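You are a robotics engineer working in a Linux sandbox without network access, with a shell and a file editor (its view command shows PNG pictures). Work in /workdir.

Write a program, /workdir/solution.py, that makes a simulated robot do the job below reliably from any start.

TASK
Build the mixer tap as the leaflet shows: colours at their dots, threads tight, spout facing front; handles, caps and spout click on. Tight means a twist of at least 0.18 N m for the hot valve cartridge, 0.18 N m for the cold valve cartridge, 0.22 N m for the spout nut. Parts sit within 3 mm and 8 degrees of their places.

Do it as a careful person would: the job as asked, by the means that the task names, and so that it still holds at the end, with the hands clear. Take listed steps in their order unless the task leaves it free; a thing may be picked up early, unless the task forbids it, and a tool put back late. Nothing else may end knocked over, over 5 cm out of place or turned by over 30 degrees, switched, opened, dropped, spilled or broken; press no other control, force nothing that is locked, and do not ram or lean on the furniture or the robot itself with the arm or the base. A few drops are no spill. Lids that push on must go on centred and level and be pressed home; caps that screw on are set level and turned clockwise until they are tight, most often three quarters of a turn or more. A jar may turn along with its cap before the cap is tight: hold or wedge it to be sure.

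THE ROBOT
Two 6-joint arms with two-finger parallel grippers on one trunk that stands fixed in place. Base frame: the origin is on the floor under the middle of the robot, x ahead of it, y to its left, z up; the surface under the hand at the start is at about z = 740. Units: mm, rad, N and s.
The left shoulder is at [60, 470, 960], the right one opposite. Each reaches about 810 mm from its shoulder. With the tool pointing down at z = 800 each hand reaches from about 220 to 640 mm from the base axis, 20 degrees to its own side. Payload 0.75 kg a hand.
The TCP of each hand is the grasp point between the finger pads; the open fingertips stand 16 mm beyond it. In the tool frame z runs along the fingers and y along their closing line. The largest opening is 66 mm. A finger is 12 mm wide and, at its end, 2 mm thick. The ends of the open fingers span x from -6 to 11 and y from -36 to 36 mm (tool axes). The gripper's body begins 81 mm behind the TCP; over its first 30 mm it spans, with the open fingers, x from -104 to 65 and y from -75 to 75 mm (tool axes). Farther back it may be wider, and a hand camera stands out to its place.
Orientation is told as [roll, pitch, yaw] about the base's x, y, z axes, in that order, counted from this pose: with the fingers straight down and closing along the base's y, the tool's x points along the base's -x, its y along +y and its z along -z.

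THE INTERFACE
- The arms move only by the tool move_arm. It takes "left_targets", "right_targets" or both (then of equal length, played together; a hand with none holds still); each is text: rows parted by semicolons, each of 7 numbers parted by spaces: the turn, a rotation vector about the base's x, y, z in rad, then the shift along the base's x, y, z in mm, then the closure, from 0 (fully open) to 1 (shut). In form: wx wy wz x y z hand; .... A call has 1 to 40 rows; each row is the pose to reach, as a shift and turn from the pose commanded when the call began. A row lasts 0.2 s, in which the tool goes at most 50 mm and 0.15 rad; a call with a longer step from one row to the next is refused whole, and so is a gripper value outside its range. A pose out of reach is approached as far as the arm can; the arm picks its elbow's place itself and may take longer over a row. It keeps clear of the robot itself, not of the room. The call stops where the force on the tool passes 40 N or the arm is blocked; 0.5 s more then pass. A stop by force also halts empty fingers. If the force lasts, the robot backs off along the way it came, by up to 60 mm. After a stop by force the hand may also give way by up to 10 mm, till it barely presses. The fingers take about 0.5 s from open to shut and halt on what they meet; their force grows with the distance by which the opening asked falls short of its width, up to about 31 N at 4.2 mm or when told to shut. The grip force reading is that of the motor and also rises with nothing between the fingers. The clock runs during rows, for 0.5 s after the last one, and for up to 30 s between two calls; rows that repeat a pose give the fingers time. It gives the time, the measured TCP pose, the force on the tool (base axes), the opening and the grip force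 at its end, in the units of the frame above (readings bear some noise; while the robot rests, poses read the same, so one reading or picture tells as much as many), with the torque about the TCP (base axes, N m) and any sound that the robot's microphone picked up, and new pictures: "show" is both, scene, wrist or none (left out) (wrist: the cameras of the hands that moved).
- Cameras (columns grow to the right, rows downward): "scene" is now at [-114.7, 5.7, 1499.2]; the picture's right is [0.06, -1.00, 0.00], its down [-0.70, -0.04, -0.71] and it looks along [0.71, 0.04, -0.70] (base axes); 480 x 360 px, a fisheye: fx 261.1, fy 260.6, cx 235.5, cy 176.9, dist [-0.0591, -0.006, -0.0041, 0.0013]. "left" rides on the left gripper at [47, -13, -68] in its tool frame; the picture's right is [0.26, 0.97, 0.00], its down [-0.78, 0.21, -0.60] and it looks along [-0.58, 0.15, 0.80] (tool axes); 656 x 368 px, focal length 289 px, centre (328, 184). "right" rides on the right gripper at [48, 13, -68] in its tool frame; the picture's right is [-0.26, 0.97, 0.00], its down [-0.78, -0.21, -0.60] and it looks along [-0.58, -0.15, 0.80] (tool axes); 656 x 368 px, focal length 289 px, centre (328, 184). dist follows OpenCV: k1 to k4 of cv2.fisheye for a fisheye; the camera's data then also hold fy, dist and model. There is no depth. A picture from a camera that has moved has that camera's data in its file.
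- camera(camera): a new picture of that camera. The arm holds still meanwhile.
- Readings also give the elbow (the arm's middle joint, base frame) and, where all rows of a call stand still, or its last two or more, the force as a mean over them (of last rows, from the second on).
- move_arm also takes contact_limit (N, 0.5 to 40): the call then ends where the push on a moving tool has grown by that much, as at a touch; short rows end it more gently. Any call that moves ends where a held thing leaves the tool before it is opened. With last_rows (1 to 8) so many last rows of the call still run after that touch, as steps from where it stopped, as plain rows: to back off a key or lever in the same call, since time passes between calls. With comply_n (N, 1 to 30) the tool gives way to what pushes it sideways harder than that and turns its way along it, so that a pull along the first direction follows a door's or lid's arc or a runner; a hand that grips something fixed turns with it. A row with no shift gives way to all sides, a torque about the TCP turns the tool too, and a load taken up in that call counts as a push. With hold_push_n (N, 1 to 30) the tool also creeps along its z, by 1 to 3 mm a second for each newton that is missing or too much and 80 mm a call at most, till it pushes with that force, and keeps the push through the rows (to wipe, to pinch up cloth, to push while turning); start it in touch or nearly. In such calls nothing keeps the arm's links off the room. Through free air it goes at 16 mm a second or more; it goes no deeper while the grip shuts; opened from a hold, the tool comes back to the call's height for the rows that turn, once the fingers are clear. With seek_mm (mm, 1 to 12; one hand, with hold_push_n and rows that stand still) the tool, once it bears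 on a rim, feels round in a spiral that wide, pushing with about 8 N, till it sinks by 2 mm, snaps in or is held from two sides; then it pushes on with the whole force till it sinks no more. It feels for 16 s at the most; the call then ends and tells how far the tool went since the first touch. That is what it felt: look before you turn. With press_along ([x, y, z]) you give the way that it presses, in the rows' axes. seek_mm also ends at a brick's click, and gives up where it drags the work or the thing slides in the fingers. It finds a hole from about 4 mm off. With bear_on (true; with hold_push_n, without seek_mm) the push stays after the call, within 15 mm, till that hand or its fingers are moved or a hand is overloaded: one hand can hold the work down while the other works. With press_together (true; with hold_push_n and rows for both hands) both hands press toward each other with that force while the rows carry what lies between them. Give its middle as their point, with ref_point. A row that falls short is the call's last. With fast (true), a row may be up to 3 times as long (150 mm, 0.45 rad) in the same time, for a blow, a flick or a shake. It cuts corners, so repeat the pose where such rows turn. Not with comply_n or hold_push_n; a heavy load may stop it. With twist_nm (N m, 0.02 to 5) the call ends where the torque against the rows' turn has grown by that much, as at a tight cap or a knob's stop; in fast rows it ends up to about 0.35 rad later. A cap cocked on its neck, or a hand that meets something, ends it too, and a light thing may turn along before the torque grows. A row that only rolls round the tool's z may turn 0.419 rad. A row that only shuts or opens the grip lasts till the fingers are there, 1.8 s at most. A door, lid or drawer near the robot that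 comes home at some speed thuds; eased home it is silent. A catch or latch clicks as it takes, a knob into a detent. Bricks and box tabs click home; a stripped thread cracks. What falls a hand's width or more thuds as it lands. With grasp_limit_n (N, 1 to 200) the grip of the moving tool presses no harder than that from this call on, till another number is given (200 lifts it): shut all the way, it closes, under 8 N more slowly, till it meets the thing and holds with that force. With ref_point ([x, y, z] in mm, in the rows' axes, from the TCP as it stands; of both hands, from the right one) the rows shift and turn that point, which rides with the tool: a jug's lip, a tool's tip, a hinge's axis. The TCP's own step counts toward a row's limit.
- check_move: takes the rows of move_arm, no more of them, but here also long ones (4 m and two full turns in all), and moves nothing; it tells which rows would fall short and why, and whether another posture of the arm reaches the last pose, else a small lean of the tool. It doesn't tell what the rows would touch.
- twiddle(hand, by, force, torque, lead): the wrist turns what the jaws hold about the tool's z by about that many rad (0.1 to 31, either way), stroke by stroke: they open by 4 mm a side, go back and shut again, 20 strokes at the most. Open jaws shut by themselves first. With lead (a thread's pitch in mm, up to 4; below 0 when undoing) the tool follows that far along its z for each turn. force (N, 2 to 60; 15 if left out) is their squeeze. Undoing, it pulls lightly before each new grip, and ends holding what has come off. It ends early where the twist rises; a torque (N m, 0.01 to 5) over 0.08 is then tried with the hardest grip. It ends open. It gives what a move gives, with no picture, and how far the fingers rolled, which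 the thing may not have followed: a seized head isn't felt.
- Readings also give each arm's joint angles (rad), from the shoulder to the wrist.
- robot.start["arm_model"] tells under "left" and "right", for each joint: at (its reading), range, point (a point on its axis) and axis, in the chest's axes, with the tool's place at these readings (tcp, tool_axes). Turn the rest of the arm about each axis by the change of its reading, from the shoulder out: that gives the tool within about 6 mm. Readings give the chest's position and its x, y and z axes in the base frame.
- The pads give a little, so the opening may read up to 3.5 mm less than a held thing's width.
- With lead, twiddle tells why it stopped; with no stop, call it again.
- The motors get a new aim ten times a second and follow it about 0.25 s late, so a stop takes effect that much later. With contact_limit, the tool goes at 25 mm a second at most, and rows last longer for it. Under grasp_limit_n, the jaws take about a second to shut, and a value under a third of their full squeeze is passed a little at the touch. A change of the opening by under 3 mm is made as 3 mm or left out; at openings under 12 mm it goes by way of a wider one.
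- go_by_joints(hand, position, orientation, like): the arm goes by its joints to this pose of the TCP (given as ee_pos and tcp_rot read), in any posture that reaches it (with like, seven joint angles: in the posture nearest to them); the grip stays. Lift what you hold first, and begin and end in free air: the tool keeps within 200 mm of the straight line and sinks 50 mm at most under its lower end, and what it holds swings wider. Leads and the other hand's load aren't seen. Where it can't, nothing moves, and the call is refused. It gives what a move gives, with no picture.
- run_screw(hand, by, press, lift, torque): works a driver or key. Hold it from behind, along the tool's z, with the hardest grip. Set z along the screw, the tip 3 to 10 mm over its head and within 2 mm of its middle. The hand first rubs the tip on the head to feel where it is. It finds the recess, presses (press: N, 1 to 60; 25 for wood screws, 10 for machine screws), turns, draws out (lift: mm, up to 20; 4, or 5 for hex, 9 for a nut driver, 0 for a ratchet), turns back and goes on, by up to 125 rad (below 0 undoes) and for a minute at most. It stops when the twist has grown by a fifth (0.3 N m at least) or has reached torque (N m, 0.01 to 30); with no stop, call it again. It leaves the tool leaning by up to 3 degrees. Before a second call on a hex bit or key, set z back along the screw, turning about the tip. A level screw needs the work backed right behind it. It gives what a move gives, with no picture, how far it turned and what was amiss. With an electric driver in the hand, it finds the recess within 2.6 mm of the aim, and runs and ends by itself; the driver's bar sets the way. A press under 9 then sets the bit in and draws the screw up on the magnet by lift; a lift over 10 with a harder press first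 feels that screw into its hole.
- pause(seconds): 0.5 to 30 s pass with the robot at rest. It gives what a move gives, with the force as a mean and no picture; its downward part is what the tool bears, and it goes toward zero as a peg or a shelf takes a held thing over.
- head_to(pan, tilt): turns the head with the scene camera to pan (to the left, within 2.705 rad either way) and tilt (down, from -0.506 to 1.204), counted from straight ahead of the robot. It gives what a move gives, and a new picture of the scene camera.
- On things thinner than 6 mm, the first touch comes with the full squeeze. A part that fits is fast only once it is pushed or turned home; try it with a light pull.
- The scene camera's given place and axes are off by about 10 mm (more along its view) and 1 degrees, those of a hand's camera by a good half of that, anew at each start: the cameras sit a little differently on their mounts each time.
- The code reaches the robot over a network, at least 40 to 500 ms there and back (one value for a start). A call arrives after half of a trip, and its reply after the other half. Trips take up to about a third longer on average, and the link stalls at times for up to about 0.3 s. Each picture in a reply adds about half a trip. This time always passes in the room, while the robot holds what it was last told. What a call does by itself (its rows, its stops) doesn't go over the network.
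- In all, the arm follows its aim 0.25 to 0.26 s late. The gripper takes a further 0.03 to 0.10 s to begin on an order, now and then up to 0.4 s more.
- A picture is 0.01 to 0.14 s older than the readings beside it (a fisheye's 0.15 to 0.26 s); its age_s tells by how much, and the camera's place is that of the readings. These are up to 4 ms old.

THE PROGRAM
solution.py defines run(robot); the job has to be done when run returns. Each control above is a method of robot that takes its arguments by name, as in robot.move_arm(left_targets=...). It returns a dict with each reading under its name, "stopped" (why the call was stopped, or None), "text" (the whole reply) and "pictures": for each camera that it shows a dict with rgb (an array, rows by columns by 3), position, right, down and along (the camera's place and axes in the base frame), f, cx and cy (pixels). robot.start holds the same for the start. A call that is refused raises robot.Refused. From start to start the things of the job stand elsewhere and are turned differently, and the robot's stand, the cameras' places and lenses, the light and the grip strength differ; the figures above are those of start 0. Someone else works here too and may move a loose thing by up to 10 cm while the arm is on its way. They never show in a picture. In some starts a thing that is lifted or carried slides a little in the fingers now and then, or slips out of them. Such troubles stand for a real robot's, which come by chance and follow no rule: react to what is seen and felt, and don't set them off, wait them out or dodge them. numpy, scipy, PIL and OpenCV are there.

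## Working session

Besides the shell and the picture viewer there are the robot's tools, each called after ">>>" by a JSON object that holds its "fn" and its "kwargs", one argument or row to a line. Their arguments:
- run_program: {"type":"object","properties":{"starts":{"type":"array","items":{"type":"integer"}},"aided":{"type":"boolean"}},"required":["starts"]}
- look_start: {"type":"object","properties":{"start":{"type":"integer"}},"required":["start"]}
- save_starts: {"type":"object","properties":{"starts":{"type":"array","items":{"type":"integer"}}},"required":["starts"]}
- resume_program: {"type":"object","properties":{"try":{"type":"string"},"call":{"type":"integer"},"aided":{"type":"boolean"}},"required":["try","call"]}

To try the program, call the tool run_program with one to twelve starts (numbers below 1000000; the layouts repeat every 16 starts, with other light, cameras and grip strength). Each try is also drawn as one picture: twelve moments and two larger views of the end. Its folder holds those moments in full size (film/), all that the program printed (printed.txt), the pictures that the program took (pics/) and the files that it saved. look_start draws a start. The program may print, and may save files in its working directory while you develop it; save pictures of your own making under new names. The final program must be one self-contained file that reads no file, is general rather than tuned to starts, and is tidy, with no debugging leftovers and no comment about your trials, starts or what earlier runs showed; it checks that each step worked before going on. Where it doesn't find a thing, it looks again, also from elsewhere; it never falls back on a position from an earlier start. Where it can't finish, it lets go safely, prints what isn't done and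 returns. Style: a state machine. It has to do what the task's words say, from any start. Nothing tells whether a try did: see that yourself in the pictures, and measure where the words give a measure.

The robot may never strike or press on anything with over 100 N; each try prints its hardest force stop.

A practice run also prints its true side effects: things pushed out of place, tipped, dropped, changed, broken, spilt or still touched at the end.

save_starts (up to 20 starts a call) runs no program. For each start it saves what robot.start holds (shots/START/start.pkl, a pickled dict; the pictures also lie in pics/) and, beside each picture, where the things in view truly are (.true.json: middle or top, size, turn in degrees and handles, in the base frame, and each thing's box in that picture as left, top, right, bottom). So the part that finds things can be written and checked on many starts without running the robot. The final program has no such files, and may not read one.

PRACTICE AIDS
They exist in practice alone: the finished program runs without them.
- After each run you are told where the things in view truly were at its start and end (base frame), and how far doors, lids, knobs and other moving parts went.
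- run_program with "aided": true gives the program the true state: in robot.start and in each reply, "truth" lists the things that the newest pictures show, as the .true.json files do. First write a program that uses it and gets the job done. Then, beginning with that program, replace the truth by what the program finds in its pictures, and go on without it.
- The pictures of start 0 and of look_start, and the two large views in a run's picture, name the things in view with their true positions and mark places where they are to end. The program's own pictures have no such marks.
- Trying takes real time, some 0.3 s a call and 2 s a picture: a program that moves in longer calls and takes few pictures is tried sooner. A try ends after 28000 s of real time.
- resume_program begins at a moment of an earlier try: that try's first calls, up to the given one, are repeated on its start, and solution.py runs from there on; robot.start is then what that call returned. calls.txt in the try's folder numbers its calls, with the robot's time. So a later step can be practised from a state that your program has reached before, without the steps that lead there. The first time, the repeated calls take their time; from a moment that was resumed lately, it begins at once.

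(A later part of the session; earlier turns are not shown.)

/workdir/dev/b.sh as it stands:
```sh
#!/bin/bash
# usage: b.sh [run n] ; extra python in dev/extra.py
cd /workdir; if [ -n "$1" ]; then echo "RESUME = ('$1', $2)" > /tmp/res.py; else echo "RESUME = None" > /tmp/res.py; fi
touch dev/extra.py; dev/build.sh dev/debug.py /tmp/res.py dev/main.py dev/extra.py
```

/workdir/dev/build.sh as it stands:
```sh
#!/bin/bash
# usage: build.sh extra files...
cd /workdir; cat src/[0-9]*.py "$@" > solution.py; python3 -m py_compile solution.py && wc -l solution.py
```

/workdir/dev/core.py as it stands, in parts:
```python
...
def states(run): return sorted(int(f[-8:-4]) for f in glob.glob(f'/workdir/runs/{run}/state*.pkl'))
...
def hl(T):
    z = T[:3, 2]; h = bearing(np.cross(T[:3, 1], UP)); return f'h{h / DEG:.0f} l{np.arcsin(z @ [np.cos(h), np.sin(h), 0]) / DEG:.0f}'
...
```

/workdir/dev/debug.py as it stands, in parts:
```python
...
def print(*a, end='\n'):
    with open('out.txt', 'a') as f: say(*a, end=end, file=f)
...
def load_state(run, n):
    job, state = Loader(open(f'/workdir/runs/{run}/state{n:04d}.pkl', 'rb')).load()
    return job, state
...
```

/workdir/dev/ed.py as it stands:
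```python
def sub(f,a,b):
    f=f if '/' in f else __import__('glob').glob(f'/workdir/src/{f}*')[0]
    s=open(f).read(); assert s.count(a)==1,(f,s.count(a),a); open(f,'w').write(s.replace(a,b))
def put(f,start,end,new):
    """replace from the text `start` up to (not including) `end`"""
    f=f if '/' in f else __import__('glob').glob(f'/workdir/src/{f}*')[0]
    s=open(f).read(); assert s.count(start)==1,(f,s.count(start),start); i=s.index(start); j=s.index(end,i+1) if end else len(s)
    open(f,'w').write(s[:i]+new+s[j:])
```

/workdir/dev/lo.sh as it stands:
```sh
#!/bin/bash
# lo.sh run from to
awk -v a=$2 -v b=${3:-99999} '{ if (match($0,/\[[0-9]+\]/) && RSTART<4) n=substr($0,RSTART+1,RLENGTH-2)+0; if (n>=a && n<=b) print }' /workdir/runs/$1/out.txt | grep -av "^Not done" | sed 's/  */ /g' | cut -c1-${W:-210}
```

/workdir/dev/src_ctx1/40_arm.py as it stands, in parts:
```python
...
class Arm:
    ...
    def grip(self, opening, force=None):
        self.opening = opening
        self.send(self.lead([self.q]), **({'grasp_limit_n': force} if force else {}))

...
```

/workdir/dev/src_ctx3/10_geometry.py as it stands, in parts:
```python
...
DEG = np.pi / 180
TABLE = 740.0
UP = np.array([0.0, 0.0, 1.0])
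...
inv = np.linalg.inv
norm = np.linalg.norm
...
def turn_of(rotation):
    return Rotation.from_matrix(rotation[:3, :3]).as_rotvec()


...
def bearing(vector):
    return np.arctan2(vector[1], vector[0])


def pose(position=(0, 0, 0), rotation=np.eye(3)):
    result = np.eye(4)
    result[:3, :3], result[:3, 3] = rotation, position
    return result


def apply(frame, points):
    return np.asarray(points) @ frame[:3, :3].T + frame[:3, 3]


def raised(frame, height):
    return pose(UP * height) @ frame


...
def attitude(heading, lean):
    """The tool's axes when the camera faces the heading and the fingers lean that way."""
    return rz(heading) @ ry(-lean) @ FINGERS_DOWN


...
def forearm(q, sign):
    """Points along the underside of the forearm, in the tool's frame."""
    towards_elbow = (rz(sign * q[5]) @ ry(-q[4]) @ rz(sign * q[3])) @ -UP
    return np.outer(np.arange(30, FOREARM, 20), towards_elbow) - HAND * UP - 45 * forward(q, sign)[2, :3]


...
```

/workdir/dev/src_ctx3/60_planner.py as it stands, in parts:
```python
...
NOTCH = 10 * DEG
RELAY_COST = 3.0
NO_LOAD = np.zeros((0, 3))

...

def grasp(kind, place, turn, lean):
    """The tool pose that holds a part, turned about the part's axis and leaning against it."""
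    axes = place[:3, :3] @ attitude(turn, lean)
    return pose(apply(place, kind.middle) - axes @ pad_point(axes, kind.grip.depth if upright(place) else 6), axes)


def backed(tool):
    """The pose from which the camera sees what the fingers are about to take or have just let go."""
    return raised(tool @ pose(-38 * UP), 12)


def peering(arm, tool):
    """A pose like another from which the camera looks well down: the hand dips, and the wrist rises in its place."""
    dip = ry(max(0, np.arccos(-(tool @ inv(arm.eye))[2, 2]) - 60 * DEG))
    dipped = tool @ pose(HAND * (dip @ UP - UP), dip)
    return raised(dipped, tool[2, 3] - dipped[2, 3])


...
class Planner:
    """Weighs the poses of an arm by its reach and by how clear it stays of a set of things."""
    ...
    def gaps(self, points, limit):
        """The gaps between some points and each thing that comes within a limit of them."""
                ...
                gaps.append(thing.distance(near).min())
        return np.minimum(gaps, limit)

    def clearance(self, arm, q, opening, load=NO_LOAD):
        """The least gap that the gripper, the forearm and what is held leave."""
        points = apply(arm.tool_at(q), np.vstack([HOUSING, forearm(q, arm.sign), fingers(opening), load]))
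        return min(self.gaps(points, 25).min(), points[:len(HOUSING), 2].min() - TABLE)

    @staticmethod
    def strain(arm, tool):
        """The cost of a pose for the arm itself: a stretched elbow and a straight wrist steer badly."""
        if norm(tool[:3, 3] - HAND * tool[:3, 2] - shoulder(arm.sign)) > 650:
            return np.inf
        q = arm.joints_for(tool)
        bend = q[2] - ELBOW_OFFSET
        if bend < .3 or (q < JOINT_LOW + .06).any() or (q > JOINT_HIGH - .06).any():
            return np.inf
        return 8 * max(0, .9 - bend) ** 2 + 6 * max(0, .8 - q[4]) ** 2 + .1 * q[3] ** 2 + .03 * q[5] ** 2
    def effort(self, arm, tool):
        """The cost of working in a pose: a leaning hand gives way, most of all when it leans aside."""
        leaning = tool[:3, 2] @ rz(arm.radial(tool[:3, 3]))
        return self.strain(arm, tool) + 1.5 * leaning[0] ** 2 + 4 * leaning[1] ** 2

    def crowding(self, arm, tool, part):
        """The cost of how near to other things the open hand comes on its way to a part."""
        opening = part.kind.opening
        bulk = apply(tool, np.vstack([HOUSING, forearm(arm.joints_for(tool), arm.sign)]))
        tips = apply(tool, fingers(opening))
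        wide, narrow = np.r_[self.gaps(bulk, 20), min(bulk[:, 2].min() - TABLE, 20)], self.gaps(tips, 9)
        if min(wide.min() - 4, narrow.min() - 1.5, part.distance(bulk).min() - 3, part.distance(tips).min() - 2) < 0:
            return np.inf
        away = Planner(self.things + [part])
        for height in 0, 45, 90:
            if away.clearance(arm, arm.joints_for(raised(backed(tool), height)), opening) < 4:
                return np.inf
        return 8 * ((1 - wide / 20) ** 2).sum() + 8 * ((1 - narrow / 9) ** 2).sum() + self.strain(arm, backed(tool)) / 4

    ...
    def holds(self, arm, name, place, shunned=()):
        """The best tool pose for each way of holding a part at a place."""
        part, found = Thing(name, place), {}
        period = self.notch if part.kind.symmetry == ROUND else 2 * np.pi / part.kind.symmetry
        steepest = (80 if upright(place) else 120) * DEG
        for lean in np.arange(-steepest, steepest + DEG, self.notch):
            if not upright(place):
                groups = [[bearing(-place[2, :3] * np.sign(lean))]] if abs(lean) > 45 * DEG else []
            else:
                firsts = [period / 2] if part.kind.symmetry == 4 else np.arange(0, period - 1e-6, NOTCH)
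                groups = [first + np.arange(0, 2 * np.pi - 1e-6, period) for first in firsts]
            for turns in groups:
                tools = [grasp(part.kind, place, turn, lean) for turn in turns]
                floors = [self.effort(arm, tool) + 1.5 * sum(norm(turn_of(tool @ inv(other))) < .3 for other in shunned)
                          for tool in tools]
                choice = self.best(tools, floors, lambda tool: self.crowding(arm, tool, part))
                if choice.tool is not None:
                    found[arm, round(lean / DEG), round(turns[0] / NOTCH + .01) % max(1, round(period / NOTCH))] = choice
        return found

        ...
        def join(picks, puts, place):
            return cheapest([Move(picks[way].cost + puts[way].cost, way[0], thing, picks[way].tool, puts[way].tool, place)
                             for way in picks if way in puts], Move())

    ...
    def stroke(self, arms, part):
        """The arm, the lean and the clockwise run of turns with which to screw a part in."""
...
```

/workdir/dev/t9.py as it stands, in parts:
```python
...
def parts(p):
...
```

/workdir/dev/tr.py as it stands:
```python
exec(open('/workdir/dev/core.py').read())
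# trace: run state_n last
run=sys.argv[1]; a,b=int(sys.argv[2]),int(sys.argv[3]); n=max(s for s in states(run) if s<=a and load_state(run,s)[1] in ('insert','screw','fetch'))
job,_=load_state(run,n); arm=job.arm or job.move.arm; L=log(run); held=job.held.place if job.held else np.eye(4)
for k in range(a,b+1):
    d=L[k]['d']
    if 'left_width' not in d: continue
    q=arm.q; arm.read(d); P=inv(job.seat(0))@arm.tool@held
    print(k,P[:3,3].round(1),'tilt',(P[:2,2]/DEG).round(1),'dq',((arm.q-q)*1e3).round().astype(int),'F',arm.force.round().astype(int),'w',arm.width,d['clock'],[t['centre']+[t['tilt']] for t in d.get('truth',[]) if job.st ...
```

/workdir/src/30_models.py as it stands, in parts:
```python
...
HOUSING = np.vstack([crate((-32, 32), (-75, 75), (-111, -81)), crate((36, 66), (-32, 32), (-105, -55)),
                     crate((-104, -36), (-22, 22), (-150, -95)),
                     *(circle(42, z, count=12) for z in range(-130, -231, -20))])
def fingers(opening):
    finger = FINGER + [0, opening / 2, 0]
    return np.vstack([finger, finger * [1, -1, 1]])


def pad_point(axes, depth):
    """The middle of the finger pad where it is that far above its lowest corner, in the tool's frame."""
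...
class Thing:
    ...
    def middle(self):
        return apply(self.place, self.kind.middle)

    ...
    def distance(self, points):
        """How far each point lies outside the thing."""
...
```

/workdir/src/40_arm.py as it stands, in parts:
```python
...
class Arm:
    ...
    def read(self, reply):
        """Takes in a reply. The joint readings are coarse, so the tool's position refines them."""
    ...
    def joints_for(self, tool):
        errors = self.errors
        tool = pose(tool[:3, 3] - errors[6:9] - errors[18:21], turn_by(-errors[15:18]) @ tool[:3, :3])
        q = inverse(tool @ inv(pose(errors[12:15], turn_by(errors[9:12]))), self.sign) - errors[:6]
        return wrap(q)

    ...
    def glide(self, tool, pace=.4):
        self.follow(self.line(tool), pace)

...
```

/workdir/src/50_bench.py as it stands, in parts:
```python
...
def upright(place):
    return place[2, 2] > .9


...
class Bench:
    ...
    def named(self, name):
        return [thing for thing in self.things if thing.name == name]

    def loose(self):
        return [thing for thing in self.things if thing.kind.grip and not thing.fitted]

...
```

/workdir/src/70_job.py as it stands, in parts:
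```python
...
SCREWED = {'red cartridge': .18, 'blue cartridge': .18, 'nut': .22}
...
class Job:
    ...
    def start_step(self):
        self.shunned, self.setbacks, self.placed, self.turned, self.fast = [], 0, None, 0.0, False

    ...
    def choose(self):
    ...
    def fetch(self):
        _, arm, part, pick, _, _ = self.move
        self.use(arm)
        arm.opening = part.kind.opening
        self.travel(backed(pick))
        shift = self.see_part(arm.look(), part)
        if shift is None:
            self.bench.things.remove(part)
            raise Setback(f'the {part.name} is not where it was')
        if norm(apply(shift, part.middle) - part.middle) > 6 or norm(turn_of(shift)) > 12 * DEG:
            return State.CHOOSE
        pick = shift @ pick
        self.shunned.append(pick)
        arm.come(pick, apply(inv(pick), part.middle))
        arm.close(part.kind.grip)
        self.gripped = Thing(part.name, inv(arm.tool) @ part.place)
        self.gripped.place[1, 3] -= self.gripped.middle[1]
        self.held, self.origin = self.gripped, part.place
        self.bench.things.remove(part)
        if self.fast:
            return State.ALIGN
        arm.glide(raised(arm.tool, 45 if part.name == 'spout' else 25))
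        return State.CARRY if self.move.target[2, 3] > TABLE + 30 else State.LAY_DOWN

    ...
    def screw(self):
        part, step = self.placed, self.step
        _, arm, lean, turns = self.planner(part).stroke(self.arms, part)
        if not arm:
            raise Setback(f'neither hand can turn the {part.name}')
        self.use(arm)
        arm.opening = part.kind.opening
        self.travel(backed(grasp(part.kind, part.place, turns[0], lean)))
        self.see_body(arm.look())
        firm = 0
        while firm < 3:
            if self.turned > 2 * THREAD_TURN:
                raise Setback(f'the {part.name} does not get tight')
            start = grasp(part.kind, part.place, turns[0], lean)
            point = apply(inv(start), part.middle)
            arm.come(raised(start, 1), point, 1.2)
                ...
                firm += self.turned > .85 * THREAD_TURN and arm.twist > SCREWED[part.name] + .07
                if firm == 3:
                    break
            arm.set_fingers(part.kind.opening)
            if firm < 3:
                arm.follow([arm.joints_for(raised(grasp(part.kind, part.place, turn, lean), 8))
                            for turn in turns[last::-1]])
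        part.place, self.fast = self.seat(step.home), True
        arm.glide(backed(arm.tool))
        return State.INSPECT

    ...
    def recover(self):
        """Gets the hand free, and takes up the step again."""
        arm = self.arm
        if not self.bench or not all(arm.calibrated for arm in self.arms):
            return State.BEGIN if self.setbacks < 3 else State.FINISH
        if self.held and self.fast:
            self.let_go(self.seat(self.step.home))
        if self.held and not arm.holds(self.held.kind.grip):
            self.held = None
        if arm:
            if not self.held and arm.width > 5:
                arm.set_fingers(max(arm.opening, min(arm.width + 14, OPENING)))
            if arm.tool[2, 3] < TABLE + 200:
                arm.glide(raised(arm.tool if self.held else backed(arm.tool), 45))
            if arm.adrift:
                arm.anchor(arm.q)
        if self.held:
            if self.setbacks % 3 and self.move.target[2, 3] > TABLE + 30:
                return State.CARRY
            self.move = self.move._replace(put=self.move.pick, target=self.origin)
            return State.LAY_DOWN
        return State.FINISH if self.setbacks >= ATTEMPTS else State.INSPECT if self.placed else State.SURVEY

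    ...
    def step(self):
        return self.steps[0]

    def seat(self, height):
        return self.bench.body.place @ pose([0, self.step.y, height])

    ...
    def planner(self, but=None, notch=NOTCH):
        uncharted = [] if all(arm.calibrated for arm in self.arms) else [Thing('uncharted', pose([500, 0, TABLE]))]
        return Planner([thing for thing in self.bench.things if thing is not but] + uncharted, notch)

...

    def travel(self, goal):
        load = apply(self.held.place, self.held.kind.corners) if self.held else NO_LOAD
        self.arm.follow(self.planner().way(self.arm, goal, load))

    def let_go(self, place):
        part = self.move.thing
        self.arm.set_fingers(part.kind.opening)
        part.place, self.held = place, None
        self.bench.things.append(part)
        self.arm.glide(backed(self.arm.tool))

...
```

View /workdir/pics/m.png

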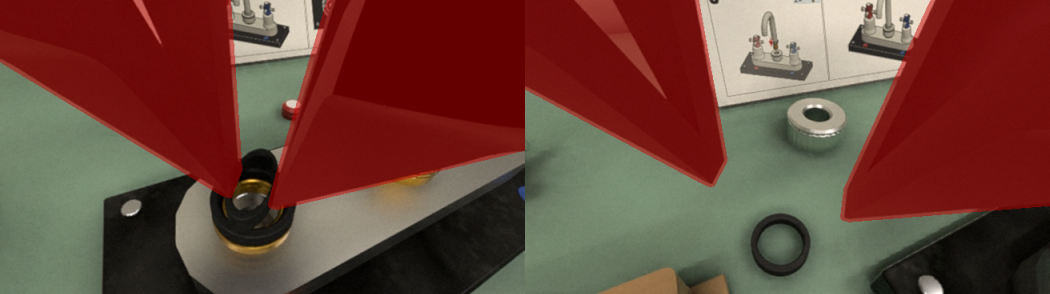

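>>> {"fn": "run_program", "kwargs": {
  "starts": [2,3],
  "aided": true
}}

```text
start 2: the program ran to its end; ended at 1651 s after 613 calls; force stops 0; side effects: none; picture: runs/037_start2/film.png
truly, at the start (base frame, mm): valve seal middle [429.0, 345.0, 743.0], turned 142.0 degrees; chrome shroud middle [647.0, 362.0, 759.0], turned -46.0 degrees; valve seal middle [427.0, -137.0, 743.0], turned 47.0 degrees; chrome shroud middle [370.0, -253.0, 759.0], turned 178.0 degrees; nylon gland ring middle [520.0, -179.0, 743.0], turned -3.0 degrees; spout nut middle [698.0, -201.0, 750.0], turned -91.0 degrees; swan neck spout middle [539.0, -260.0, 835.0], turned -90.0 degrees; hot valve cartridge middle [444.0, 434.0, 753.0], turned 127.0 degrees; cold valve cartridge middle [506.0, 208.0, 753.0], turned 150.0 degrees; hot cross handle middle [333.0, 201.0, 755.0], turned -49.0 degrees; cold cross handle middle [283.0, -227.0, 755.0], turned -32.0 degrees; hot index cap middle [590.0, 57.0, 746.0], turned -103.0 degrees; cold index cap middle [599.0, -54.0, 746.0], turned -41.0 degrees
truly, at the end (base frame, mm): chrome shroud middle [647.0, 362.0, 759.0], turned -46.0 degrees; valve seal middle [490.0, -25.0, 790.0], turned 2.0 degrees; chrome shroud middle [370.0, -253.0, 759.0], turned 178.0 degrees; nylon gland ring middle [489.0, 50.0, 801.0], turned 57.0 degrees; spout nut middle [698.0, -201.0, 750.0], turned -91.0 degrees; swan neck spout middle [539.0, -260.0, 835.0], turned -90.0 degrees; hot valve cartridge middle [490.0, 126.0, 809.0], turned 156.0 degrees; cold valve cartridge middle [490.0, -26.0, 809.0], turned 166.0 degrees; hot cross handle middle [333.0, 201.0, 755.0], turned -49.0 degrees; cold cross handle middle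 [283.0, -227.0, 755.0], turned -32.0 degrees; hot index cap middle [590.0, 57.0, 746.0], turned -103.0 degrees
left ['nut', 'shroud', 'shroud', 'red handle', 'blue handle', 'red cap', 'blue cap', 'spout'] clock 1651
real 1169 cpu 299 calls 613

start 3: the program ran to its end; ended at 999 s after 413 calls; force stops 0; side effects: none; picture: runs/037_start3/film.png
truly, at the start (base frame, mm): valve seal middle [289.0, 185.0, 743.0], turned 174.0 degrees; chrome shroud middle [312.0, 5.0, 759.0], turned -98.0 degrees; valve seal middle [393.0, 41.0, 743.0], turned 17.0 degrees; chrome shroud middle [427.0, -182.0, 759.0], turned -141.0 degrees; nylon gland ring middle [419.0, 288.0, 743.0], turned -18.0 degrees; spout nut middle [367.0, 149.0, 750.0], turned -75.0 degrees; swan neck spout middle [539.0, -260.0, 835.0], turned -90.0 degrees; hot valve cartridge middle [595.0, 383.0, 753.0], turned 85.0 degrees; cold valve cartridge middle [577.0, 21.0, 753.0], turned 3.0 degrees; hot cross handle middle [624.0, 150.0, 755.0], turned -142.0 degrees; cold cross handle middle [287.0, -266.0, 755.0], turned -20.0 degrees; hot index cap middle [627.0, 225.0, 746.0], turned -112.0 degrees; cold index cap middle [527.0, -165.0, 746.0], turned 125.0 degrees
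truly, at the end (base frame, mm): valve seal middle [490.0, -26.0, 790.0], turned 5.0 degrees; chrome shroud middle [312.0, 5.0, 759.0], turned -98.0 degrees; valve seal middle [490.0, 126.0, 790.0], turned 32.0 degrees; chrome shroud middle [427.0, -182.0, 759.0], turned -141.0 degrees; spout nut middle [367.0, 149.0, 750.0], turned -75.0 degrees; swan neck spout middle [539.0, -260.0, 835.0], turned -90.0 degrees; hot valve cartridge middle [490.0, 126.0, 809.0], turned 83.0 degrees; cold valve cartridge middle [577.0, 21.0, 753.0], turned 3.0 degrees; hot cross handle middle [624.0, 150.0, 755.0], turned -142.0 degrees; cold cross handle middle [287.0, -266.0, 755.0], turned -20.0 degrees; cold index cap middle [527.0, -165.0, 746.0], turned 125.0 degrees
left ['blue cartridge', 'gland ring', 'nut', 'shroud', 'shroud', 'red handle', 'blue handle', 'red cap', 'blue cap', 'spout'] clock 999
real 745 cpu 204 calls 413
```

```bash
cd /workdir/dev; for s in 2 3; do grep -a "^[A-Z_]*: \|measured\|plan " ../runs/037_start$s/out.txt | sed 's/array//g; s/  */ /g' | cut -c1-130 | uniq -c | head -22; done; cat > t52.py <<'E'
exec(open('/workdir/dev/core.py').read())
run,name=sys.argv[1:3]; n=[s for s in states(run) if load_state(run,s)[1]=='fetch'][-1]; job,_=load_state(run,n); b=job.bench
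print(n,[(t.name,t.middle.round().astype(int).tolist()) for t in b.things])
part=b.named(name)[0]; P=job.planner(part)
rows=[]
for arm in job.arms:
 for lean in np.arange(-120,121,5):
  if upright(part.place) and abs(lean)>80 or not upright(part.place) and abs(lean)<45: continue
  for turn in np.arange(0,360,10) if upright(part.place) else [bearing(-part.place[2,:3]*np.sign(lean))/DEG]:
    tool=grasp(part.kind,part.place,turn*DEG,lean*DEG); e=P.effort(arm,tool)
    if e>20: continue
    q=arm.joints_for(tool); parts={'h':HOUSING,'f':forearm(q,arm.sign),'t':fingers(part.kind.opening)}
    g={k:round(P.gaps(apply(tool,v),30).min()) for k,v in parts.items()}
    away=Planner(P.things+[part]); a=[round(away.clearance(arm,arm.joints_for(raised(backed(tool),h)),part.kind.opening)) for h in (0,45,90)]
    rows.append((min(*g.values(),*a),arm.side,int(lean),int(turn),float(round(e,1)),g,a,round(apply(tool,HOUSING)[:,2].min()-TABLE),q.round(2)))
rows.sort(key=lambda r:-r[0])
for r in rows[:6]: print(*r)
E
python3 t52.py 037_start2 nut; python3 t52.py 037_start3 "blue cartridge"
```

```text
      1  plan left 0.2 at [435. 349. 744.] pick h-20 l-0 put h-90 l0 to [497. 131. 790.] cpu 3.3
      1  measured seal (([ 0.1, -0. , 0. ]), ([ 0.1, 0. , -0.7]))
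      1  plan right 0.7 at [ 434. -133. 744.] pick h100 l20 put h50 l20 to [498. -21. 790.] cpu 0.7
      1  measured seal (([ 0.3, -0.5, 0. ]), ([ 0.4, 0.4, -0.5]))
      1  plan left 3.0 at [445. 444. 753.] pick h-50 l-20 put h-10 l70 to [497. 131. 783.] cpu 0.5
      1  measured red cartridge (([ 0.2, 0.4, -0. ]), ([ 0.1, -0. , -0.9]))
      1  measured red cartridge (([ 0.3, 0.2, -0. ]), ([ 0.1, 0.1, -1.1]))
      1  plan left 8.1 at [507. 217. 753.] pick h-29 l19 put h-48 l20 to [305. -43. 753.] cpu 4.1
      1  plan right 3.3 at [320. -60. 753.] pick h-48 l-20 put h10 l70 to [498. -21. 783.] cpu 5.0
      1  measured blue cartridge (([ 0.1, 0.1, -0. ]), ([ 0. , -0. , -0.6]))
      1  measured blue cartridge (([0.1, 0.2, 0. ]), ([-0. , -0. , -0.8]))
      1  plan right 2.3 at [ 528. -173. 744.] pick h160 l-30 put h-140 l-30 to [498. 55. 798.] cpu 1.0
      1  measured gland ring (([-0.1, -0.4, -0. ]), ([-0.5, -0.4, 0.4]))
      8 CHOOSE: neither hand can get the nut to its place
      1  plan left 0.1 at [382. 57. 744.] pick h-50 l10 put h-40 l10 to [480. 141. 790.] cpu 1.8
      1  measured seal (([ 0. , -0.3, 0. ]), ([ 0.5, -0.4, -0.6]))
      1  plan left 1.2 at [278. 201. 744.] pick h-50 l-30 put h140 l-30 to [479. -11. 790.] cpu 0.7
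      1  measured seal (([ 0.4, -0. , -0. ]), ([ 0.3, -0.1, -0.4]))
      1  plan left 6.3 at [589. 405. 753.] pick h-97 l-19 put h-10 l70 to [480. 141. 783.] cpu 3.5
      1 FETCH: the left hand did not get to its place
      1  plan left 8.8 at [588. 405. 753.] pick h-96 l10 put h-48 l10 to [265. 137. 753.] cpu 3.6
      1  plan left 2.8 at [280. 120. 753.] pick h-48 l-30 put h-70 l60 to [480. 141. 783.] cpu 0.5
      1 INSERT: the red cartridge does not go in
      1  measured red cartridge (([0.5, 0.2, 0. ]), ([-0. , -0.1, -0.8]))
      1  measured red cartridge (([0.3, 0.4, 0. ]), ([-0. , -0.1, -1.2]))
      8 CHOOSE: neither hand can get the blue cartridge to its placeTraceback (most recent call last):
  File "/workdir/dev/t52.py", line 2, in <module>
    run,name=sys.argv[1:3]; n=[s for s in states(run) if load_state(run,s)[1]=='fetch'][-1]; job,_=load_state(run,n); b=job.bench
                              ~~~~~~~~~~~~~~~~~~~~~~~~~~~~~~~~~~~~~~~~~~~~~~~~~~~~~~~~~^^^^
IndexError: list index out of range
Traceback (most recent call last):
  File "/workdir/dev/t52.py", line 2, in <module>
    run,name=sys.argv[1:3]; n=[s for s in states(run) if load_state(run,s)[1]=='fetch'][-1]; job,_=load_state(run,n); b=job.bench
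                              ~~~~~~~~~~~~~~~~~~~~~~~~~~~~~~~~~~~~~~~~~~~~~~~~~~~~~~~~~^^^^
IndexError: list index out of range
```

```bash
cd /workdir/dev; sed -i "s/\[1\]=='fetch'\]\[-1\]/[1]=='choose'][-1]/" t52.py; python3 t52.py 037_start2 nut; python3 t52.py 037_start3 "blue cartridge"; ./lo.sh 037_start3 0 999 | grep -a -B7 "^FETCH: \|^INSERT: " | cut -c1-130
```

```text
610 [('leaflet', [722, 128, 759]), ('body', [498, 55, 760]), ('block', [558, 325, 760]), ('stand', [588, -255, 760]), ('spout', [586, -255, 846]), ('seal', [497, 131, 790]), ('seal', [498, -21, 790]), ('red cartridge', [497, 131, 801]), ('blue cartridge', [498, -21, 801]), ('gland ring', [498, 55, 801]), ('shroud', [654, 367, 766]), ('red handle', [340, 205, 759]), ('red cap', [598, 62, 745]), ('blue cap', [606, -49, 745]), ('nut', [704, -197, 753]), ('blue handle', [291, -223, 759]), ('shroud', [377, -248, 766])]
-2 right -35 220 1.4 {'h': -2, 'f': 23, 't': 27} [0, 6, 23] 40 [0.33 1.09 0.88 0.36 0.6  2.57]
-3 right -35 190 1.4 {'h': 1, 'f': 1, 't': 30} [-3, -3, 1] 40 [ 0.45  1.08  0.9  -0.28  0.57 -2.65]
-3 right 40 50 1.6 {'h': 7, 'f': 30, 't': 27} [-3, 8, 19] 25 [ 0.29  1.12  0.85  0.63  0.64 -0.96]
-4 right -50 230 2.0 {'h': -1, 'f': 30, 't': 9} [-4, -3, 10] 1 [0.26 1.09 1.04 1.12 0.48 1.69]
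-4 right 35 10 1.3 {'h': -1, 'f': 3, 't': 30} [-4, -4, 18] 33 [ 0.44  1.1   0.86 -0.25  0.59  0.46]
-4 right 35 30 1.2 {'h': -4, 'f': 3, 't': 30} [-3, -1, 21] 33 [ 0.37  1.09  0.88  0.18  0.56 -0.25]
410 [('leaflet', [699, 188, 759]), ('body', [479, 65, 760]), ('block', [542, 335, 760]), ('stand', [570, -247, 760]), ('spout', [566, -245, 847]), ('seal', [480, 141, 790]), ('seal', [479, -11, 790]), ('red cartridge', [480, 141, 801]), ('nut', [356, 165, 753]), ('gland ring', [410, 304, 744]), ('red cap', [615, 239, 745]), ('red handle', [613, 165, 759]), ('blue cartridge', [573, 36, 753]), ('shroud', [301, 21, 766]), ('blue cap', [516, -150, 745]), ('shroud', [414, -167, 766]), ('blue handle', [273, -252, 759])]
 measured seal (array([ 0.4, -0. , -0. ]), array([ 0.3, -0.1, -0.4]))
 truth [('valve seal', [490.0, -26.0, 790.0], 0, 5.0), ('valve seal', [490.0, 126.0, 790.0], 0, 33.0)]
[96] t=196 CHOOSE red cartridge
 plan left 6.3 at [589. 405. 753.] pick h-97 l-19 put h-10 l70 to [480. 141. 783.] cpu 3.5
[96] t=196 FETCH red cartridge
 [98] fit see_body 0.00 0 r[0. 0. 0.] t[0. 0. 0.]
 [98] fit see_part 0.92 87 r[ 0.3 -0. 0.9] t[-1.3 0.5 -0. ]
FETCH: the left hand did not get to its place
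--
[141] t=278 INSERT red cartridge
 [145] come foot [ 0.1 0.9 57.7] tilt 0.8
 [146] fit see_held 0.93 101 r[-0.1 -0.6 0.1] t[-0.6 -0.1 0.6]
 [146] fit see_body 0.71 152 r[ 0.1 -0.1 0. ] t[0.9 0.4 0.4]
 [147] sink foot [-0.4 0.5 53.2] tilt 0.5
 [148] settle foot [-0.6 0.5 52.2] tilt 0.6
 [152] sink foot [ 1. -0.6 47. ] tilt 0.9
INSERT: the red cartridge does not go in
```

```bash
cd /workdir/dev; echo "STOP[0] = lambda job, name: name == 'choose' and (say('missing', job.bench.missing()) or 1)" > extra.py; ./b.sh; python3 tr.py 037_start3 99 108
```

```text
1763 solution.py
99 [107.4 412.8  15.5] tilt [ 0.8 12.3] dq [-600   66   -9 -213  555 1620] F [ 1 -1  2] w 42.0 204.7 
100 [108.7 414.3  13.5] tilt [ 0.7 11.9] dq [ 0  7 -5 -9 -2  1] F [-8  3 10] w 42.2 205.9 
101 [110.7 414.5  12.3] tilt [ 0.3 11.9] dq [ -1   2   0  -3 -10   2] F [ 0  2 16] w 42.0 207.3 
102 [111.5 415.   11.5] tilt [ 0.4 11.7] dq [ 0  5 -6 -4  2 -3] F [-8  4 22] w 42.0 208.7 
103 [111.  415.3  11.3] tilt [ 0.6 11.5] dq [ 0  3 -5  0  7 -2] F [-3  2 24] w 41.5 210.1 
104 [110.9 415.4  11.3] tilt [ 0.8 11.5] dq [ 0  2 -5  0  5 -2] F [-3  2 28] w 41.2 211.2 
105 [111.  415.4  11.2] tilt [ 0.8 11.2] dq [ 2  1  0 -5  0  0] F [ 0  0 34] w 41.2 212.4 
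106 [110.8 415.5  11.3] tilt [ 0.9 11. ] dq [ 1  0  0 -2  2  0] F [-5  2 39] w 41.0 213.6 
107 [116.4 414.9  12.3] tilt [-0.5 11.1] dq [  0   3  -9  -8 -14  11] F [ 9 -1 34] w 52.0 214.8 
108 [114.4 400.6 103.3] tilt [-0.3 11.1] dq [  26 -121  -79   20  193  -61] F [ 2  0 -4] w 55.0 217.9 
```

>>> {"fn": "run_program", "kwargs": {
  "starts": [5,8,9,10,11,12,14,15],
  "aided": true
}}

```text
start 5: the program ran to its end; ended at 113 s after 42 calls; force stops 0; side effects: none; picture: runs/038_start5/film.png
truly, at the start (base frame, mm): chrome shroud middle [367.0, 87.0, 759.0], turned -93.0 degrees; chrome shroud middle [462.0, -120.0, 759.0], turned -122.0 degrees; nylon gland ring middle [566.0, 31.0, 743.0], turned -162.0 degrees; spout nut middle [297.0, 71.0, 750.0], turned -52.0 degrees; swan neck spout middle [539.0, -210.0, 835.0], turned -90.0 degrees; hot valve cartridge middle [323.0, 330.0, 753.0], turned -32.0 degrees; cold valve cartridge middle [646.0, 146.0, 753.0], turned 145.0 degrees; hot cross handle middle [638.0, 375.0, 755.0], turned 45.0 degrees; cold cross handle middle [326.0, -154.0, 755.0], turned -151.0 degrees; cold index cap middle [624.0, 75.0, 746.0], turned 43.0 degrees
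truly, at the end (base frame, mm): chrome shroud middle [367.0, 87.0, 759.0], turned -93.0 degrees; chrome shroud middle [462.0, -120.0, 759.0], turned -122.0 degrees; spout nut middle [297.0, 71.0, 750.0], turned -52.0 degrees; swan neck spout middle [539.0, -210.0, 835.0], turned -90.0 degrees; hot valve cartridge middle [323.0, 330.0, 753.0], turned -32.0 degrees; cold valve cartridge middle [646.0, 146.0, 753.0], turned 145.0 degrees; hot cross handle middle [638.0, 375.0, 755.0], turned 45.0 degrees; cold cross handle middle [326.0, -154.0, 755.0], turned -151.0 degrees; cold index cap middle [624.0, 75.0, 746.0], turned 43.0 degrees
missing []
left ['seal', 'seal', 'red cartridge', 'blue cartridge', 'gland ring', 'nut', 'shroud', 'shroud', 'red handle', 'blue handle', 'red cap', 'blue cap', 'spout'] clock 113
real 76 cpu 14 calls 42

start 8: the program ran to its end; ended at 118 s after 41 calls; force stops 0; side effects: none; picture: runs/038_start8/film.png
truly, at the start (base frame, mm): valve seal middle [584.0, 195.0, 743.0], turned -36.0 degrees; chrome shroud middle [242.0, 140.0, 759.0], turned 46.0 degrees; valve seal middle [430.0, -160.0, 743.0], turned 127.0 degrees; chrome shroud middle [298.0, -33.0, 759.0], turned -75.0 degrees; spout nut middle [558.0, 5.0, 750.0], turned -59.0 degrees; swan neck spout middle [489.0, -210.0, 835.0], turned -90.0 degrees; hot valve cartridge middle [323.0, 76.0, 753.0], turned 7.0 degrees; cold valve cartridge middle [579.0, 116.0, 753.0], turned -58.0 degrees; hot cross handle middle [391.0, 322.0, 755.0], turned 90.0 degrees; cold cross handle middle [443.0, -322.0, 755.0], turned 47.0 degrees; cold index cap middle [356.0, 234.0, 746.0], turned 159.0 degrees; leaflet middle [729.0, 127.0, 873.0], turned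 -89.0 degrees
truly, at the end (base frame, mm): chrome shroud middle [242.0, 140.0, 759.0], turned 46.0 degrees; chrome shroud middle [298.0, -33.0, 759.0], turned -75.0 degrees; nylon gland ring middle [256.0, -98.0, 743.0], turned 71.0 degrees; spout nut middle [558.0, 5.0, 750.0], turned -59.0 degrees; swan neck spout middle [489.0, -210.0, 835.0], turned -90.0 degrees; hot valve cartridge middle [323.0, 76.0, 753.0], turned 7.0 degrees; cold valve cartridge middle [579.0, 116.0, 753.0], turned -58.0 degrees; hot cross handle middle [391.0, 322.0, 755.0], turned 90.0 degrees; cold cross handle middle [443.0, -322.0, 755.0], turned 47.0 degrees
missing []
left ['seal', 'seal', 'red cartridge', 'blue cartridge', 'gland ring', 'nut', 'shroud', 'shroud', 'red handle', 'blue handle', 'red cap', 'blue cap', 'spout'] clock 118
real 82 cpu 14 calls 41

start 9: the program ran to its end; ended at 120 s after 43 calls; force stops 0; side effects: none; picture: runs/038_start9/film.png
truly, at the start (base frame, mm): chrome shroud middle [626.0, -31.0, 759.0], turned -50.0 degrees; valve seal middle [635.0, 113.0, 743.0], turned 175.0 degrees; chrome shroud middle [499.0, -105.0, 759.0], turned -11.0 degrees; nylon gland ring middle [326.0, -7.0, 743.0], turned 14.0 degrees; spout nut middle [572.0, 158.0, 750.0], turned -62.0 degrees; swan neck spout middle [539.0, -210.0, 835.0], turned -90.0 degrees; hot valve cartridge middle [392.0, 56.0, 753.0], turned -130.0 degrees; cold valve cartridge middle [537.0, 473.0, 753.0], turned -122.0 degrees; hot cross handle middle [411.0, 365.0, 755.0], turned 150.0 degrees; cold cross handle middle [369.0, -135.0, 755.0], turned 55.0 degrees; hot index cap middle [333.0, 341.0, 746.0], turned -170.0 degrees
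truly, at the end (base frame, mm): chrome shroud middle [626.0, -31.0, 759.0], turned -50.0 degrees; valve seal middle [635.0, 113.0, 743.0], turned 175.0 degrees; chrome shroud middle [499.0, -105.0, 759.0], turned -11.0 degrees; spout nut middle [572.0, 158.0, 750.0], turned -62.0 degrees; swan neck spout middle [539.0, -210.0, 835.0], turned -90.0 degrees; hot valve cartridge middle [392.0, 56.0, 753.0], turned -130.0 degrees; cold valve cartridge middle [537.0, 473.0, 753.0], turned -122.0 degrees; hot cross handle middle [411.0, 365.0, 755.0], turned 150.0 degrees; cold cross handle middle [369.0, -135.0, 755.0], turned 55.0 degrees
missing []
left ['seal', 'seal', 'red cartridge', 'blue cartridge', 'gland ring', 'nut', 'shroud', 'shroud', 'red handle', 'blue handle', 'red cap', 'blue cap', 'spout'] clock 120
real 81 cpu 13 calls 43

start 10: the program ran to its end; ended at 113 s after 43 calls; force stops 0; side effects: none; picture: runs/038_start10/film.png
truly, at the start (base frame, mm): valve seal middle [620.0, 137.0, 743.0], turned -10.0 degrees; chrome shroud middle [605.0, 361.0, 759.0], turned 114.0 degrees; valve seal middle [527.0, 192.0, 743.0], turned 78.0 degrees; chrome shroud middle [514.0, -117.0, 759.0], turned -17.0 degrees; nylon gland ring middle [588.0, -25.0, 743.0], turned 145.0 degrees; spout nut middle [412.0, -265.0, 750.0], turned -78.0 degrees; swan neck spout middle [489.0, -210.0, 835.0], turned -90.0 degrees; hot valve cartridge middle [589.0, 84.0, 753.0], turned 106.0 degrees; hot cross handle middle [296.0, 258.0, 755.0], turned -56.0 degrees; cold cross handle middle [290.0, -123.0, 755.0], turned 117.0 degrees; cold index cap middle [303.0, 147.0, 746.0], turned -46.0 degrees
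truly, at the end (base frame, mm): chrome shroud middle [605.0, 361.0, 759.0], turned 114.0 degrees; chrome shroud middle [514.0, -117.0, 759.0], turned -17.0 degrees; nylon gland ring middle [588.0, -25.0, 743.0], turned 145.0 degrees; spout nut middle [412.0, -265.0, 750.0], turned -78.0 degrees; swan neck spout middle [489.0, -210.0, 835.0], turned -90.0 degrees; hot valve cartridge middle [589.0, 84.0, 753.0], turned 106.0 degrees; cold valve cartridge middle [563.0, 489.0, 753.0], turned -47.0 degrees; hot cross handle middle [296.0, 258.0, 755.0], turned -56.0 degrees; cold cross handle middle [290.0, -123.0, 755.0], turned 117.0 degrees
missing []
left ['seal', 'seal', 'red cartridge', 'blue cartridge', 'gland ring', 'nut', 'shroud', 'shroud', 'red handle', 'blue handle', 'red cap', 'blue cap', 'spout'] clock 113
real 78 cpu 13 calls 43

start 11: the program ran to its end; ended at 103 s after 41 calls; force stops 0; side effects: none; picture: runs/038_start11/film.png
truly, at the start (base frame, mm): valve seal middle [418.0, 287.0, 743.0], turned -85.0 degrees; chrome shroud middle [289.0, 288.0, 759.0], turned 179.0 degrees; valve seal middle [621.0, 132.0, 743.0], turned 121.0 degrees; chrome shroud middle [484.0, -156.0, 759.0], turned -178.0 degrees; nylon gland ring middle [412.0, -154.0, 743.0], turned 154.0 degrees; spout nut middle [379.0, -8.0, 750.0], turned -56.0 degrees; swan neck spout middle [539.0, -260.0, 835.0], turned -90.0 degrees; hot valve cartridge middle [355.0, 169.0, 753.0], turned -87.0 degrees; cold valve cartridge middle [471.0, 453.0, 754.0], turned -43.0 degrees; hot cross handle middle [613.0, 244.0, 755.0], turned 75.0 degrees; cold cross handle middle [311.0, -103.0, 755.0], turned 58.0 degrees; hot index cap middle [384.0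, 75.0, 746.0], turned -176.0 degrees
truly, at the end (base frame, mm): chrome shroud middle [289.0, 288.0, 759.0], turned 179.0 degrees; chrome shroud middle [484.0, -156.0, 759.0], turned -178.0 degrees; nylon gland ring middle [412.0, -154.0, 743.0], turned 154.0 degrees; spout nut middle [379.0, -8.0, 750.0], turned -56.0 degrees; swan neck spout middle [539.0, -260.0, 835.0], turned -90.0 degrees; hot valve cartridge middle [355.0, 169.0, 753.0], turned -87.0 degrees; cold valve cartridge middle [471.0, 453.0, 754.0], turned -43.0 degrees; hot cross handle middle [613.0, 244.0, 755.0], turned 75.0 degrees; cold cross handle middle [311.0, -103.0, 755.0], turned 58.0 degrees
missing []
left ['seal', 'seal', 'red cartridge', 'blue cartridge', 'gland ring', 'nut', 'shroud', 'shroud', 'red handle', 'blue handle', 'red cap', 'blue cap', 'spout'] clock 103
real 75 cpu 14 calls 41

start 12: the program ran to its end; ended at 111 s after 40 calls; force stops 0; side effects: none; picture: runs/038_start12/film.png
truly, at the start (base frame, mm): valve seal middle [280.0, 255.0, 743.0], turned -86.0 degrees; chrome shroud middle [300.0, 158.0, 759.0], turned -143.0 degrees; valve seal middle [270.0, 60.0, 743.0], turned -51.0 degrees; chrome shroud middle [337.0, -252.0, 759.0], turned 60.0 degrees; nylon gland ring middle [631.0, 63.0, 743.0], turned -85.0 degrees; spout nut middle [644.0, -70.0, 750.0], turned -36.0 degrees; swan neck spout middle [539.0, -260.0, 835.0], turned -90.0 degrees; hot valve cartridge middle [409.0, 181.0, 753.0], turned 144.0 degrees; cold valve cartridge middle [645.0, 319.0, 753.0], turned 150.0 degrees; hot cross handle middle [392.0, 362.0, 755.0], turned 72.0 degrees; cold cross handle middle [356.0, -62.0, 755.0], turned -60.0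 degrees; hot index cap middle [672.0, 260.0, 746.0], turned -119.0 degrees; cold index cap middle [421.0, 71.0, 746.0], turned -4.0 degrees
truly, at the end (base frame, mm): chrome shroud middle [300.0, 158.0, 759.0], turned -143.0 degrees; valve seal middle [270.0, 60.0, 743.0], turned -51.0 degrees; chrome shroud middle [337.0, -252.0, 759.0], turned 60.0 degrees; nylon gland ring middle [631.0, 63.0, 743.0], turned -85.0 degrees; spout nut middle [644.0, -70.0, 750.0], turned -36.0 degrees; swan neck spout middle [539.0, -260.0, 835.0], turned -90.0 degrees; hot valve cartridge middle [409.0, 181.0, 753.0], turned 144.0 degrees; cold valve cartridge middle [645.0, 319.0, 753.0], turned 150.0 degrees; hot cross handle middle [392.0, 362.0, 755.0], turned 72.0 degrees; cold cross handle middle [356.0, -62.0, 755.0], turned -60.0 degrees
missing []
left ['seal', 'seal', 'red cartridge', 'blue cartridge', 'gland ring', 'nut', 'shroud', 'shroud', 'red handle', 'blue handle', 'red cap', 'blue cap', 'spout'] clock 111
real 76 cpu 14 calls 40

start 14: the program ran to its end; ended at 105 s after 38 calls; force stops 0; side effects: none; picture: runs/038_start14/film.png
truly, at the start (base frame, mm): valve seal middle [400.0, 0.0, 743.0], turned 89.0 degrees; chrome shroud middle [610.0, -65.0, 759.0], turned -65.0 degrees; valve seal middle [570.0, -323.0, 743.0], turned 57.0 degrees; chrome shroud middle [579.0, -237.0, 759.0], turned -39.0 degrees; nylon gland ring middle [488.0, 150.0, 743.0], turned 107.0 degrees; spout nut middle [307.0, -151.0, 750.0], turned -124.0 degrees; swan neck spout middle [539.0, -460.0, 835.0], turned -90.0 degrees; hot valve cartridge middle [294.0, 51.0, 753.0], turned 46.0 degrees; cold valve cartridge middle [586.0, 15.0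, 753.0], turned 168.0 degrees; hot cross handle middle [356.0, 258.0, 755.0], turned -152.0 degrees; cold cross handle middle [283.0, -244.0, 755.0], turned -36.0 degrees; hot index cap middle [366.0, -182.0, 746.0], turned 108.0 degrees; cold index cap middle [472.0, -392.0, 746.0], turned 178.0 degrees
truly, at the end (base frame, mm): chrome shroud middle [610.0, -65.0, 759.0], turned -65.0 degrees; chrome shroud middle [579.0, -237.0, 759.0], turned -39.0 degrees; spout nut middle [307.0, -151.0, 750.0], turned -124.0 degrees; swan neck spout middle [539.0, -460.0, 835.0], turned -90.0 degrees; hot valve cartridge middle [294.0, 51.0, 753.0], turned 46.0 degrees; cold valve cartridge middle [586.0, 15.0, 753.0], turned 168.0 degrees; hot cross handle middle [356.0, 258.0, 755.0], turned -152.0 degrees; cold cross handle middle [283.0, -244.0, 755.0], turned -36.0 degrees
missing []
left ['seal', 'seal', 'red cartridge', 'blue cartridge', 'gland ring', 'nut', 'shroud', 'shroud', 'red handle', 'blue handle', 'red cap', 'blue cap', 'spout'] clock 105
real 72 cpu 13 calls 38

start 15: the program ran to its end; ended at 121 s after 40 calls; force stops 0; side effects: none; picture: runs/038_start15/film.png
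truly, at the start (base frame, mm): valve seal middle [378.0, 36.0, 743.0], turned 108.0 degrees; chrome shroud middle [298.0, 95.0, 759.0], turned 149.0 degrees; chrome shroud middle [391.0, -33.0, 759.0], turned -132.0 degrees; nylon gland ring middle [570.0, -210.0, 743.0], turned 58.0 degrees; spout nut middle [585.0, -118.0, 750.0], turned -178.0 degrees; swan neck spout middle [539.0, -310.0, 835.0], turned -90.0 degrees; hot valve cartridge middle [307.0, 247.0, 753.0], turned -75.0 degrees; cold valve cartridge middle [574.0, 36.0, 753.0], turned -152.0 degrees; hot cross handle middle [611.0, 196.0, 755.0], turned 134.0 degrees; cold cross handle middle [322.0, -141.0, 755.0], turned 75.0 degrees; hot index cap middle [599.0, 276.0, 746.0], turned -13.0 degrees; cold index cap middle [637.0, -227.0, 746.0], turned -115.0 degrees
truly, at the end (base frame, mm): chrome shroud middle [298.0, 95.0, 759.0], turned 149.0 degrees; chrome shroud middle [391.0, -33.0, 759.0], turned -132.0 degrees; spout nut middle [585.0, -118.0, 750.0], turned -178.0 degrees; swan neck spout middle [539.0, -310.0, 835.0], turned -90.0 degrees; hot valve cartridge middle [307.0, 247.0, 753.0], turned -75.0 degrees; cold valve cartridge middle [574.0, 36.0, 753.0], turned -152.0 degrees; hot cross handle middle [611.0, 196.0, 755.0], turned 134.0 degrees; cold cross handle middle [322.0, -141.0, 755.0], turned 75.0 degrees
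missing []
left ['seal', 'seal', 'red cartridge', 'blue cartridge', 'gland ring', 'nut', 'shroud', 'shroud', 'red handle', 'blue handle', 'red cap', 'blue cap', 'spout'] clock 120
real 85 cpu 16 calls 40
```

```bash
cd /workdir/dev; cat > /tmp/e.py <<'E'
exec(open('/workdir/dev/ed.py').read())
put('60',"def grasp(","def peering(",'''def grasp(kind, place, turn, lean):
    """The tool pose that holds a part, turned about the part's axis and leaning against it."""
    axes = place[:3, :3] @ attitude(turn, lean)
    depth = kind.grip.depth if upright(place) else 6 - 8 * abs(axes[2, 1])
    return pose(apply(place, kind.middle) - axes @ pad_point(axes, depth), axes)


''')
put('60',"    def crowding(self","    @staticmethod\n    def best",'''    def approach(self, arm, tool, opening):
        """A pose on the way to another from which the camera sees what is before the fingers, if there is room."""
        for back, up in (38, 12), (25, 25), (12, 38):
            start = raised(tool @ pose(-back * UP), up)
            if all(self.clearance(arm, arm.joints_for(raised(start, height)), opening) > 4 for height in (0, 45, 90)):
                return start
        return None

    def crowding(self, arm, tool, part):
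        """The cost of how near to other things the open hand comes on its way to a part."""
        opening = part.kind.opening
        bulk = apply(tool, np.vstack([HOUSING, forearm(arm.joints_for(tool), arm.sign)]))
        tips = apply(tool, fingers(opening))
        wide, narrow = np.r_[self.gaps(bulk, 20), min(bulk[:, 2].min() - TABLE, 20)], self.gaps(tips, 9)
        if min(wide.min() - 4, narrow.min() - 1.5, part.distance(bulk).min() - 3, part.distance(tips).min() - 2) < 0:
            return np.inf
        start = Planner(self.things + [part]).approach(arm, tool, opening)
        if start is None or any(self.clearance(arm, arm.joints_for(raised(tool, up)), opening) < 3 for up in (25, 60)):
            return np.inf
        return 8 * ((1 - wide / 20) ** 2).sum() + 8 * ((1 - narrow / 9) ** 2).sum() + self.strain(arm, start) / 4

''')
sub('60',"(80 if upright(place) else 120)","(80 if upright(place) else 140)")
sub('60',"groups = [[bearing(-place[2, :3] * np.sign(lean))]] if abs(lean) > 45 * DEG else []",
"groups = [bearing(-place[2, :3] * np.sign(lean)) + ROLLS] if abs(lean) > 39 * DEG else []")
sub('60',"RELAY_COST = 3.0\n","ROLLS = np.array([0, 10, -10, 20, -20]) * DEG\nRELAY_COST = 3.0\n")
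sub('60',"""                floors = [self.effort(arm, tool) + 1.5 * sum(norm(turn_of(tool @ inv(other))) < .3 for other in shunned)
                          for tool in tools]""","""                floors = [self.effort(arm, tool) + 12 * tool[2, 1] ** 2 +
                          1.5 * sum(norm(turn_of(tool @ inv(other))) < .3 for other in shunned) for tool in tools]""")
sub('70',"self.travel(backed(pick))","self.travel(self.approach(pick))")
sub('70',"self.travel(backed(grasp(part.kind, part.place, turns[0], lean)))","self.travel(self.approach(grasp(part.kind, part.place, turns[0], lean)))")
sub('70',"        arm.glide(backed(arm.tool))\n","        arm.glide(self.approach(arm.tool))\n")
sub('70',"self.arm.glide(backed(self.arm.tool))","self.arm.glide(self.approach(self.arm.tool))")
sub('70',"raised(arm.tool if self.held else backed(arm.tool), 45)","raised(arm.tool if self.held else self.approach(arm.tool), 45)")
sub('70',"    def travel(self, goal):",'''    def approach(self, tool):
        start = self.planner().approach(self.arm, tool, self.arm.opening)
        return raised(tool, 40) if start is None else start

    def travel(self, goal):''')
E
python3 /tmp/e.py; cat > plan.py <<'E'
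exec(open('/workdir/dev/core.py').read())
RUNS={0:'036_start0',1:'035_start1',2:'037_start2',3:'037_start3',4:'035_start4',6:'036_start6',7:'036_start7',13:'036_start13',**{k:f'038_start{k}' for k in (5,8,9,10,11,12,14,15)}}
def world(k):
    run=RUNS[k]
    for s in states(run):
        job,st=load_state(run,s)
        if st in('choose','fetch'): break
    job.start_step(); job.origin=None; return job
def simulate(job,out):
    while job.steps:
        t0=time.time()
        if not [t for t in job.bench.loose() if t.name==job.step.name]: out.append(f'{job.step.name}:MISSING'); job.steps.pop(0); continue
        things=list(job.bench.things)
        try: job.choose()
        except Setback as e:
            job.bench.things=things; p=[t for t in job.bench.loose() if t.name==job.step.name][0]; out.append(f'{job.step.name}:FAIL{p.middle[:2].round()}'); p.place=job.seat(job.step.home); p.fitted=True; job.steps.pop(0); continue
        m=job.move; relay=m.target[2,3]<770; short=''.join(w[:3] for w in m.thing.name.split())
        if VERBOSE: print(f'{m.thing.name:15s} {m.arm.side:5s} {m.cost:5.1f} at {m.thing.middle[:2].round()} pick {hl(m.pick)} r{m.pick[2,1]:.2f} put {hl(m.put)}', ('RELAY',m.target[:2,3].round()) if relay else '', round(time.time()-t0,1))
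        if m.cost>4.5 or relay: out.append(f"{short}:{m.cost:.0f}{'R'*int(relay)}"+(f'({time.time()-t0:.0f}s)' if time.time()-t0>8 else ''))
        m.thing.place=m.target
        if relay: continue
        if m.thing.name in SCREWED and STROKES:
            k=job.planner(m.thing).stroke(job.arms,m.thing)
            if k.cost>6: out.append(f'stroke {short}:{k.cost:.0f}x{len(k.turns)}')
        m.thing.place=job.seat(job.step.home); m.thing.fitted=True; job.steps.pop(0)
STROKES=True
if __name__=='__main__':
    VERBOSE='-v' in sys.argv
    for k in [int(a) for a in sys.argv[1:] if a.isdigit()]:
        out=[]; t=time.time(); simulate(world(k),out); print(k,' '.join(out),f'{time.time()-t:.0f}s',flush=True)
E
(python3 plan.py 0 1 2 3 4 5 6 7 > /tmp/p1 2>&1 & python3 plan.py 8 9 10 11 12 13 14 15 > /tmp/p2 2>&1; wait; cat /tmp/p1 /tmp/p2)
```

```text
0 redcar:6R(12s) blucar:5(12s) nut:3R 48s
1 blucar:5(13s) 34s
2 blucar:7(13s) nut:9 red cap:FAIL[598.  62.] 70s
3 redcar:6(10s) blue cartridge:FAIL[573.  37.] redhan:5 70s
4 redcar:7(11s) blucar:6R(11s) blue handle:FAIL[577. -43.] spo:6 48s
5 blucar:8R(10s) gland ring:FAIL[576.  27.] blucap:10(13s) 80s
6 sea:3R red cap:FAIL[606. -28.] 75s
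7 red cartridge:MISSING 32s
8  40s
9 shr:3R shr:8 42s
10 redcar:8R(12s) 55s
11  38s
12 blucar:7R(11s) gland ring:FAIL[649.  62.] nut:7 68s
13 stroke nut:7x5 blucap:7(12s) 38s
14 blucar:9R(44s) glarin:3R 76s
15 blue cartridge:FAIL[557.  28.] stroke nut:6x7 70s
```

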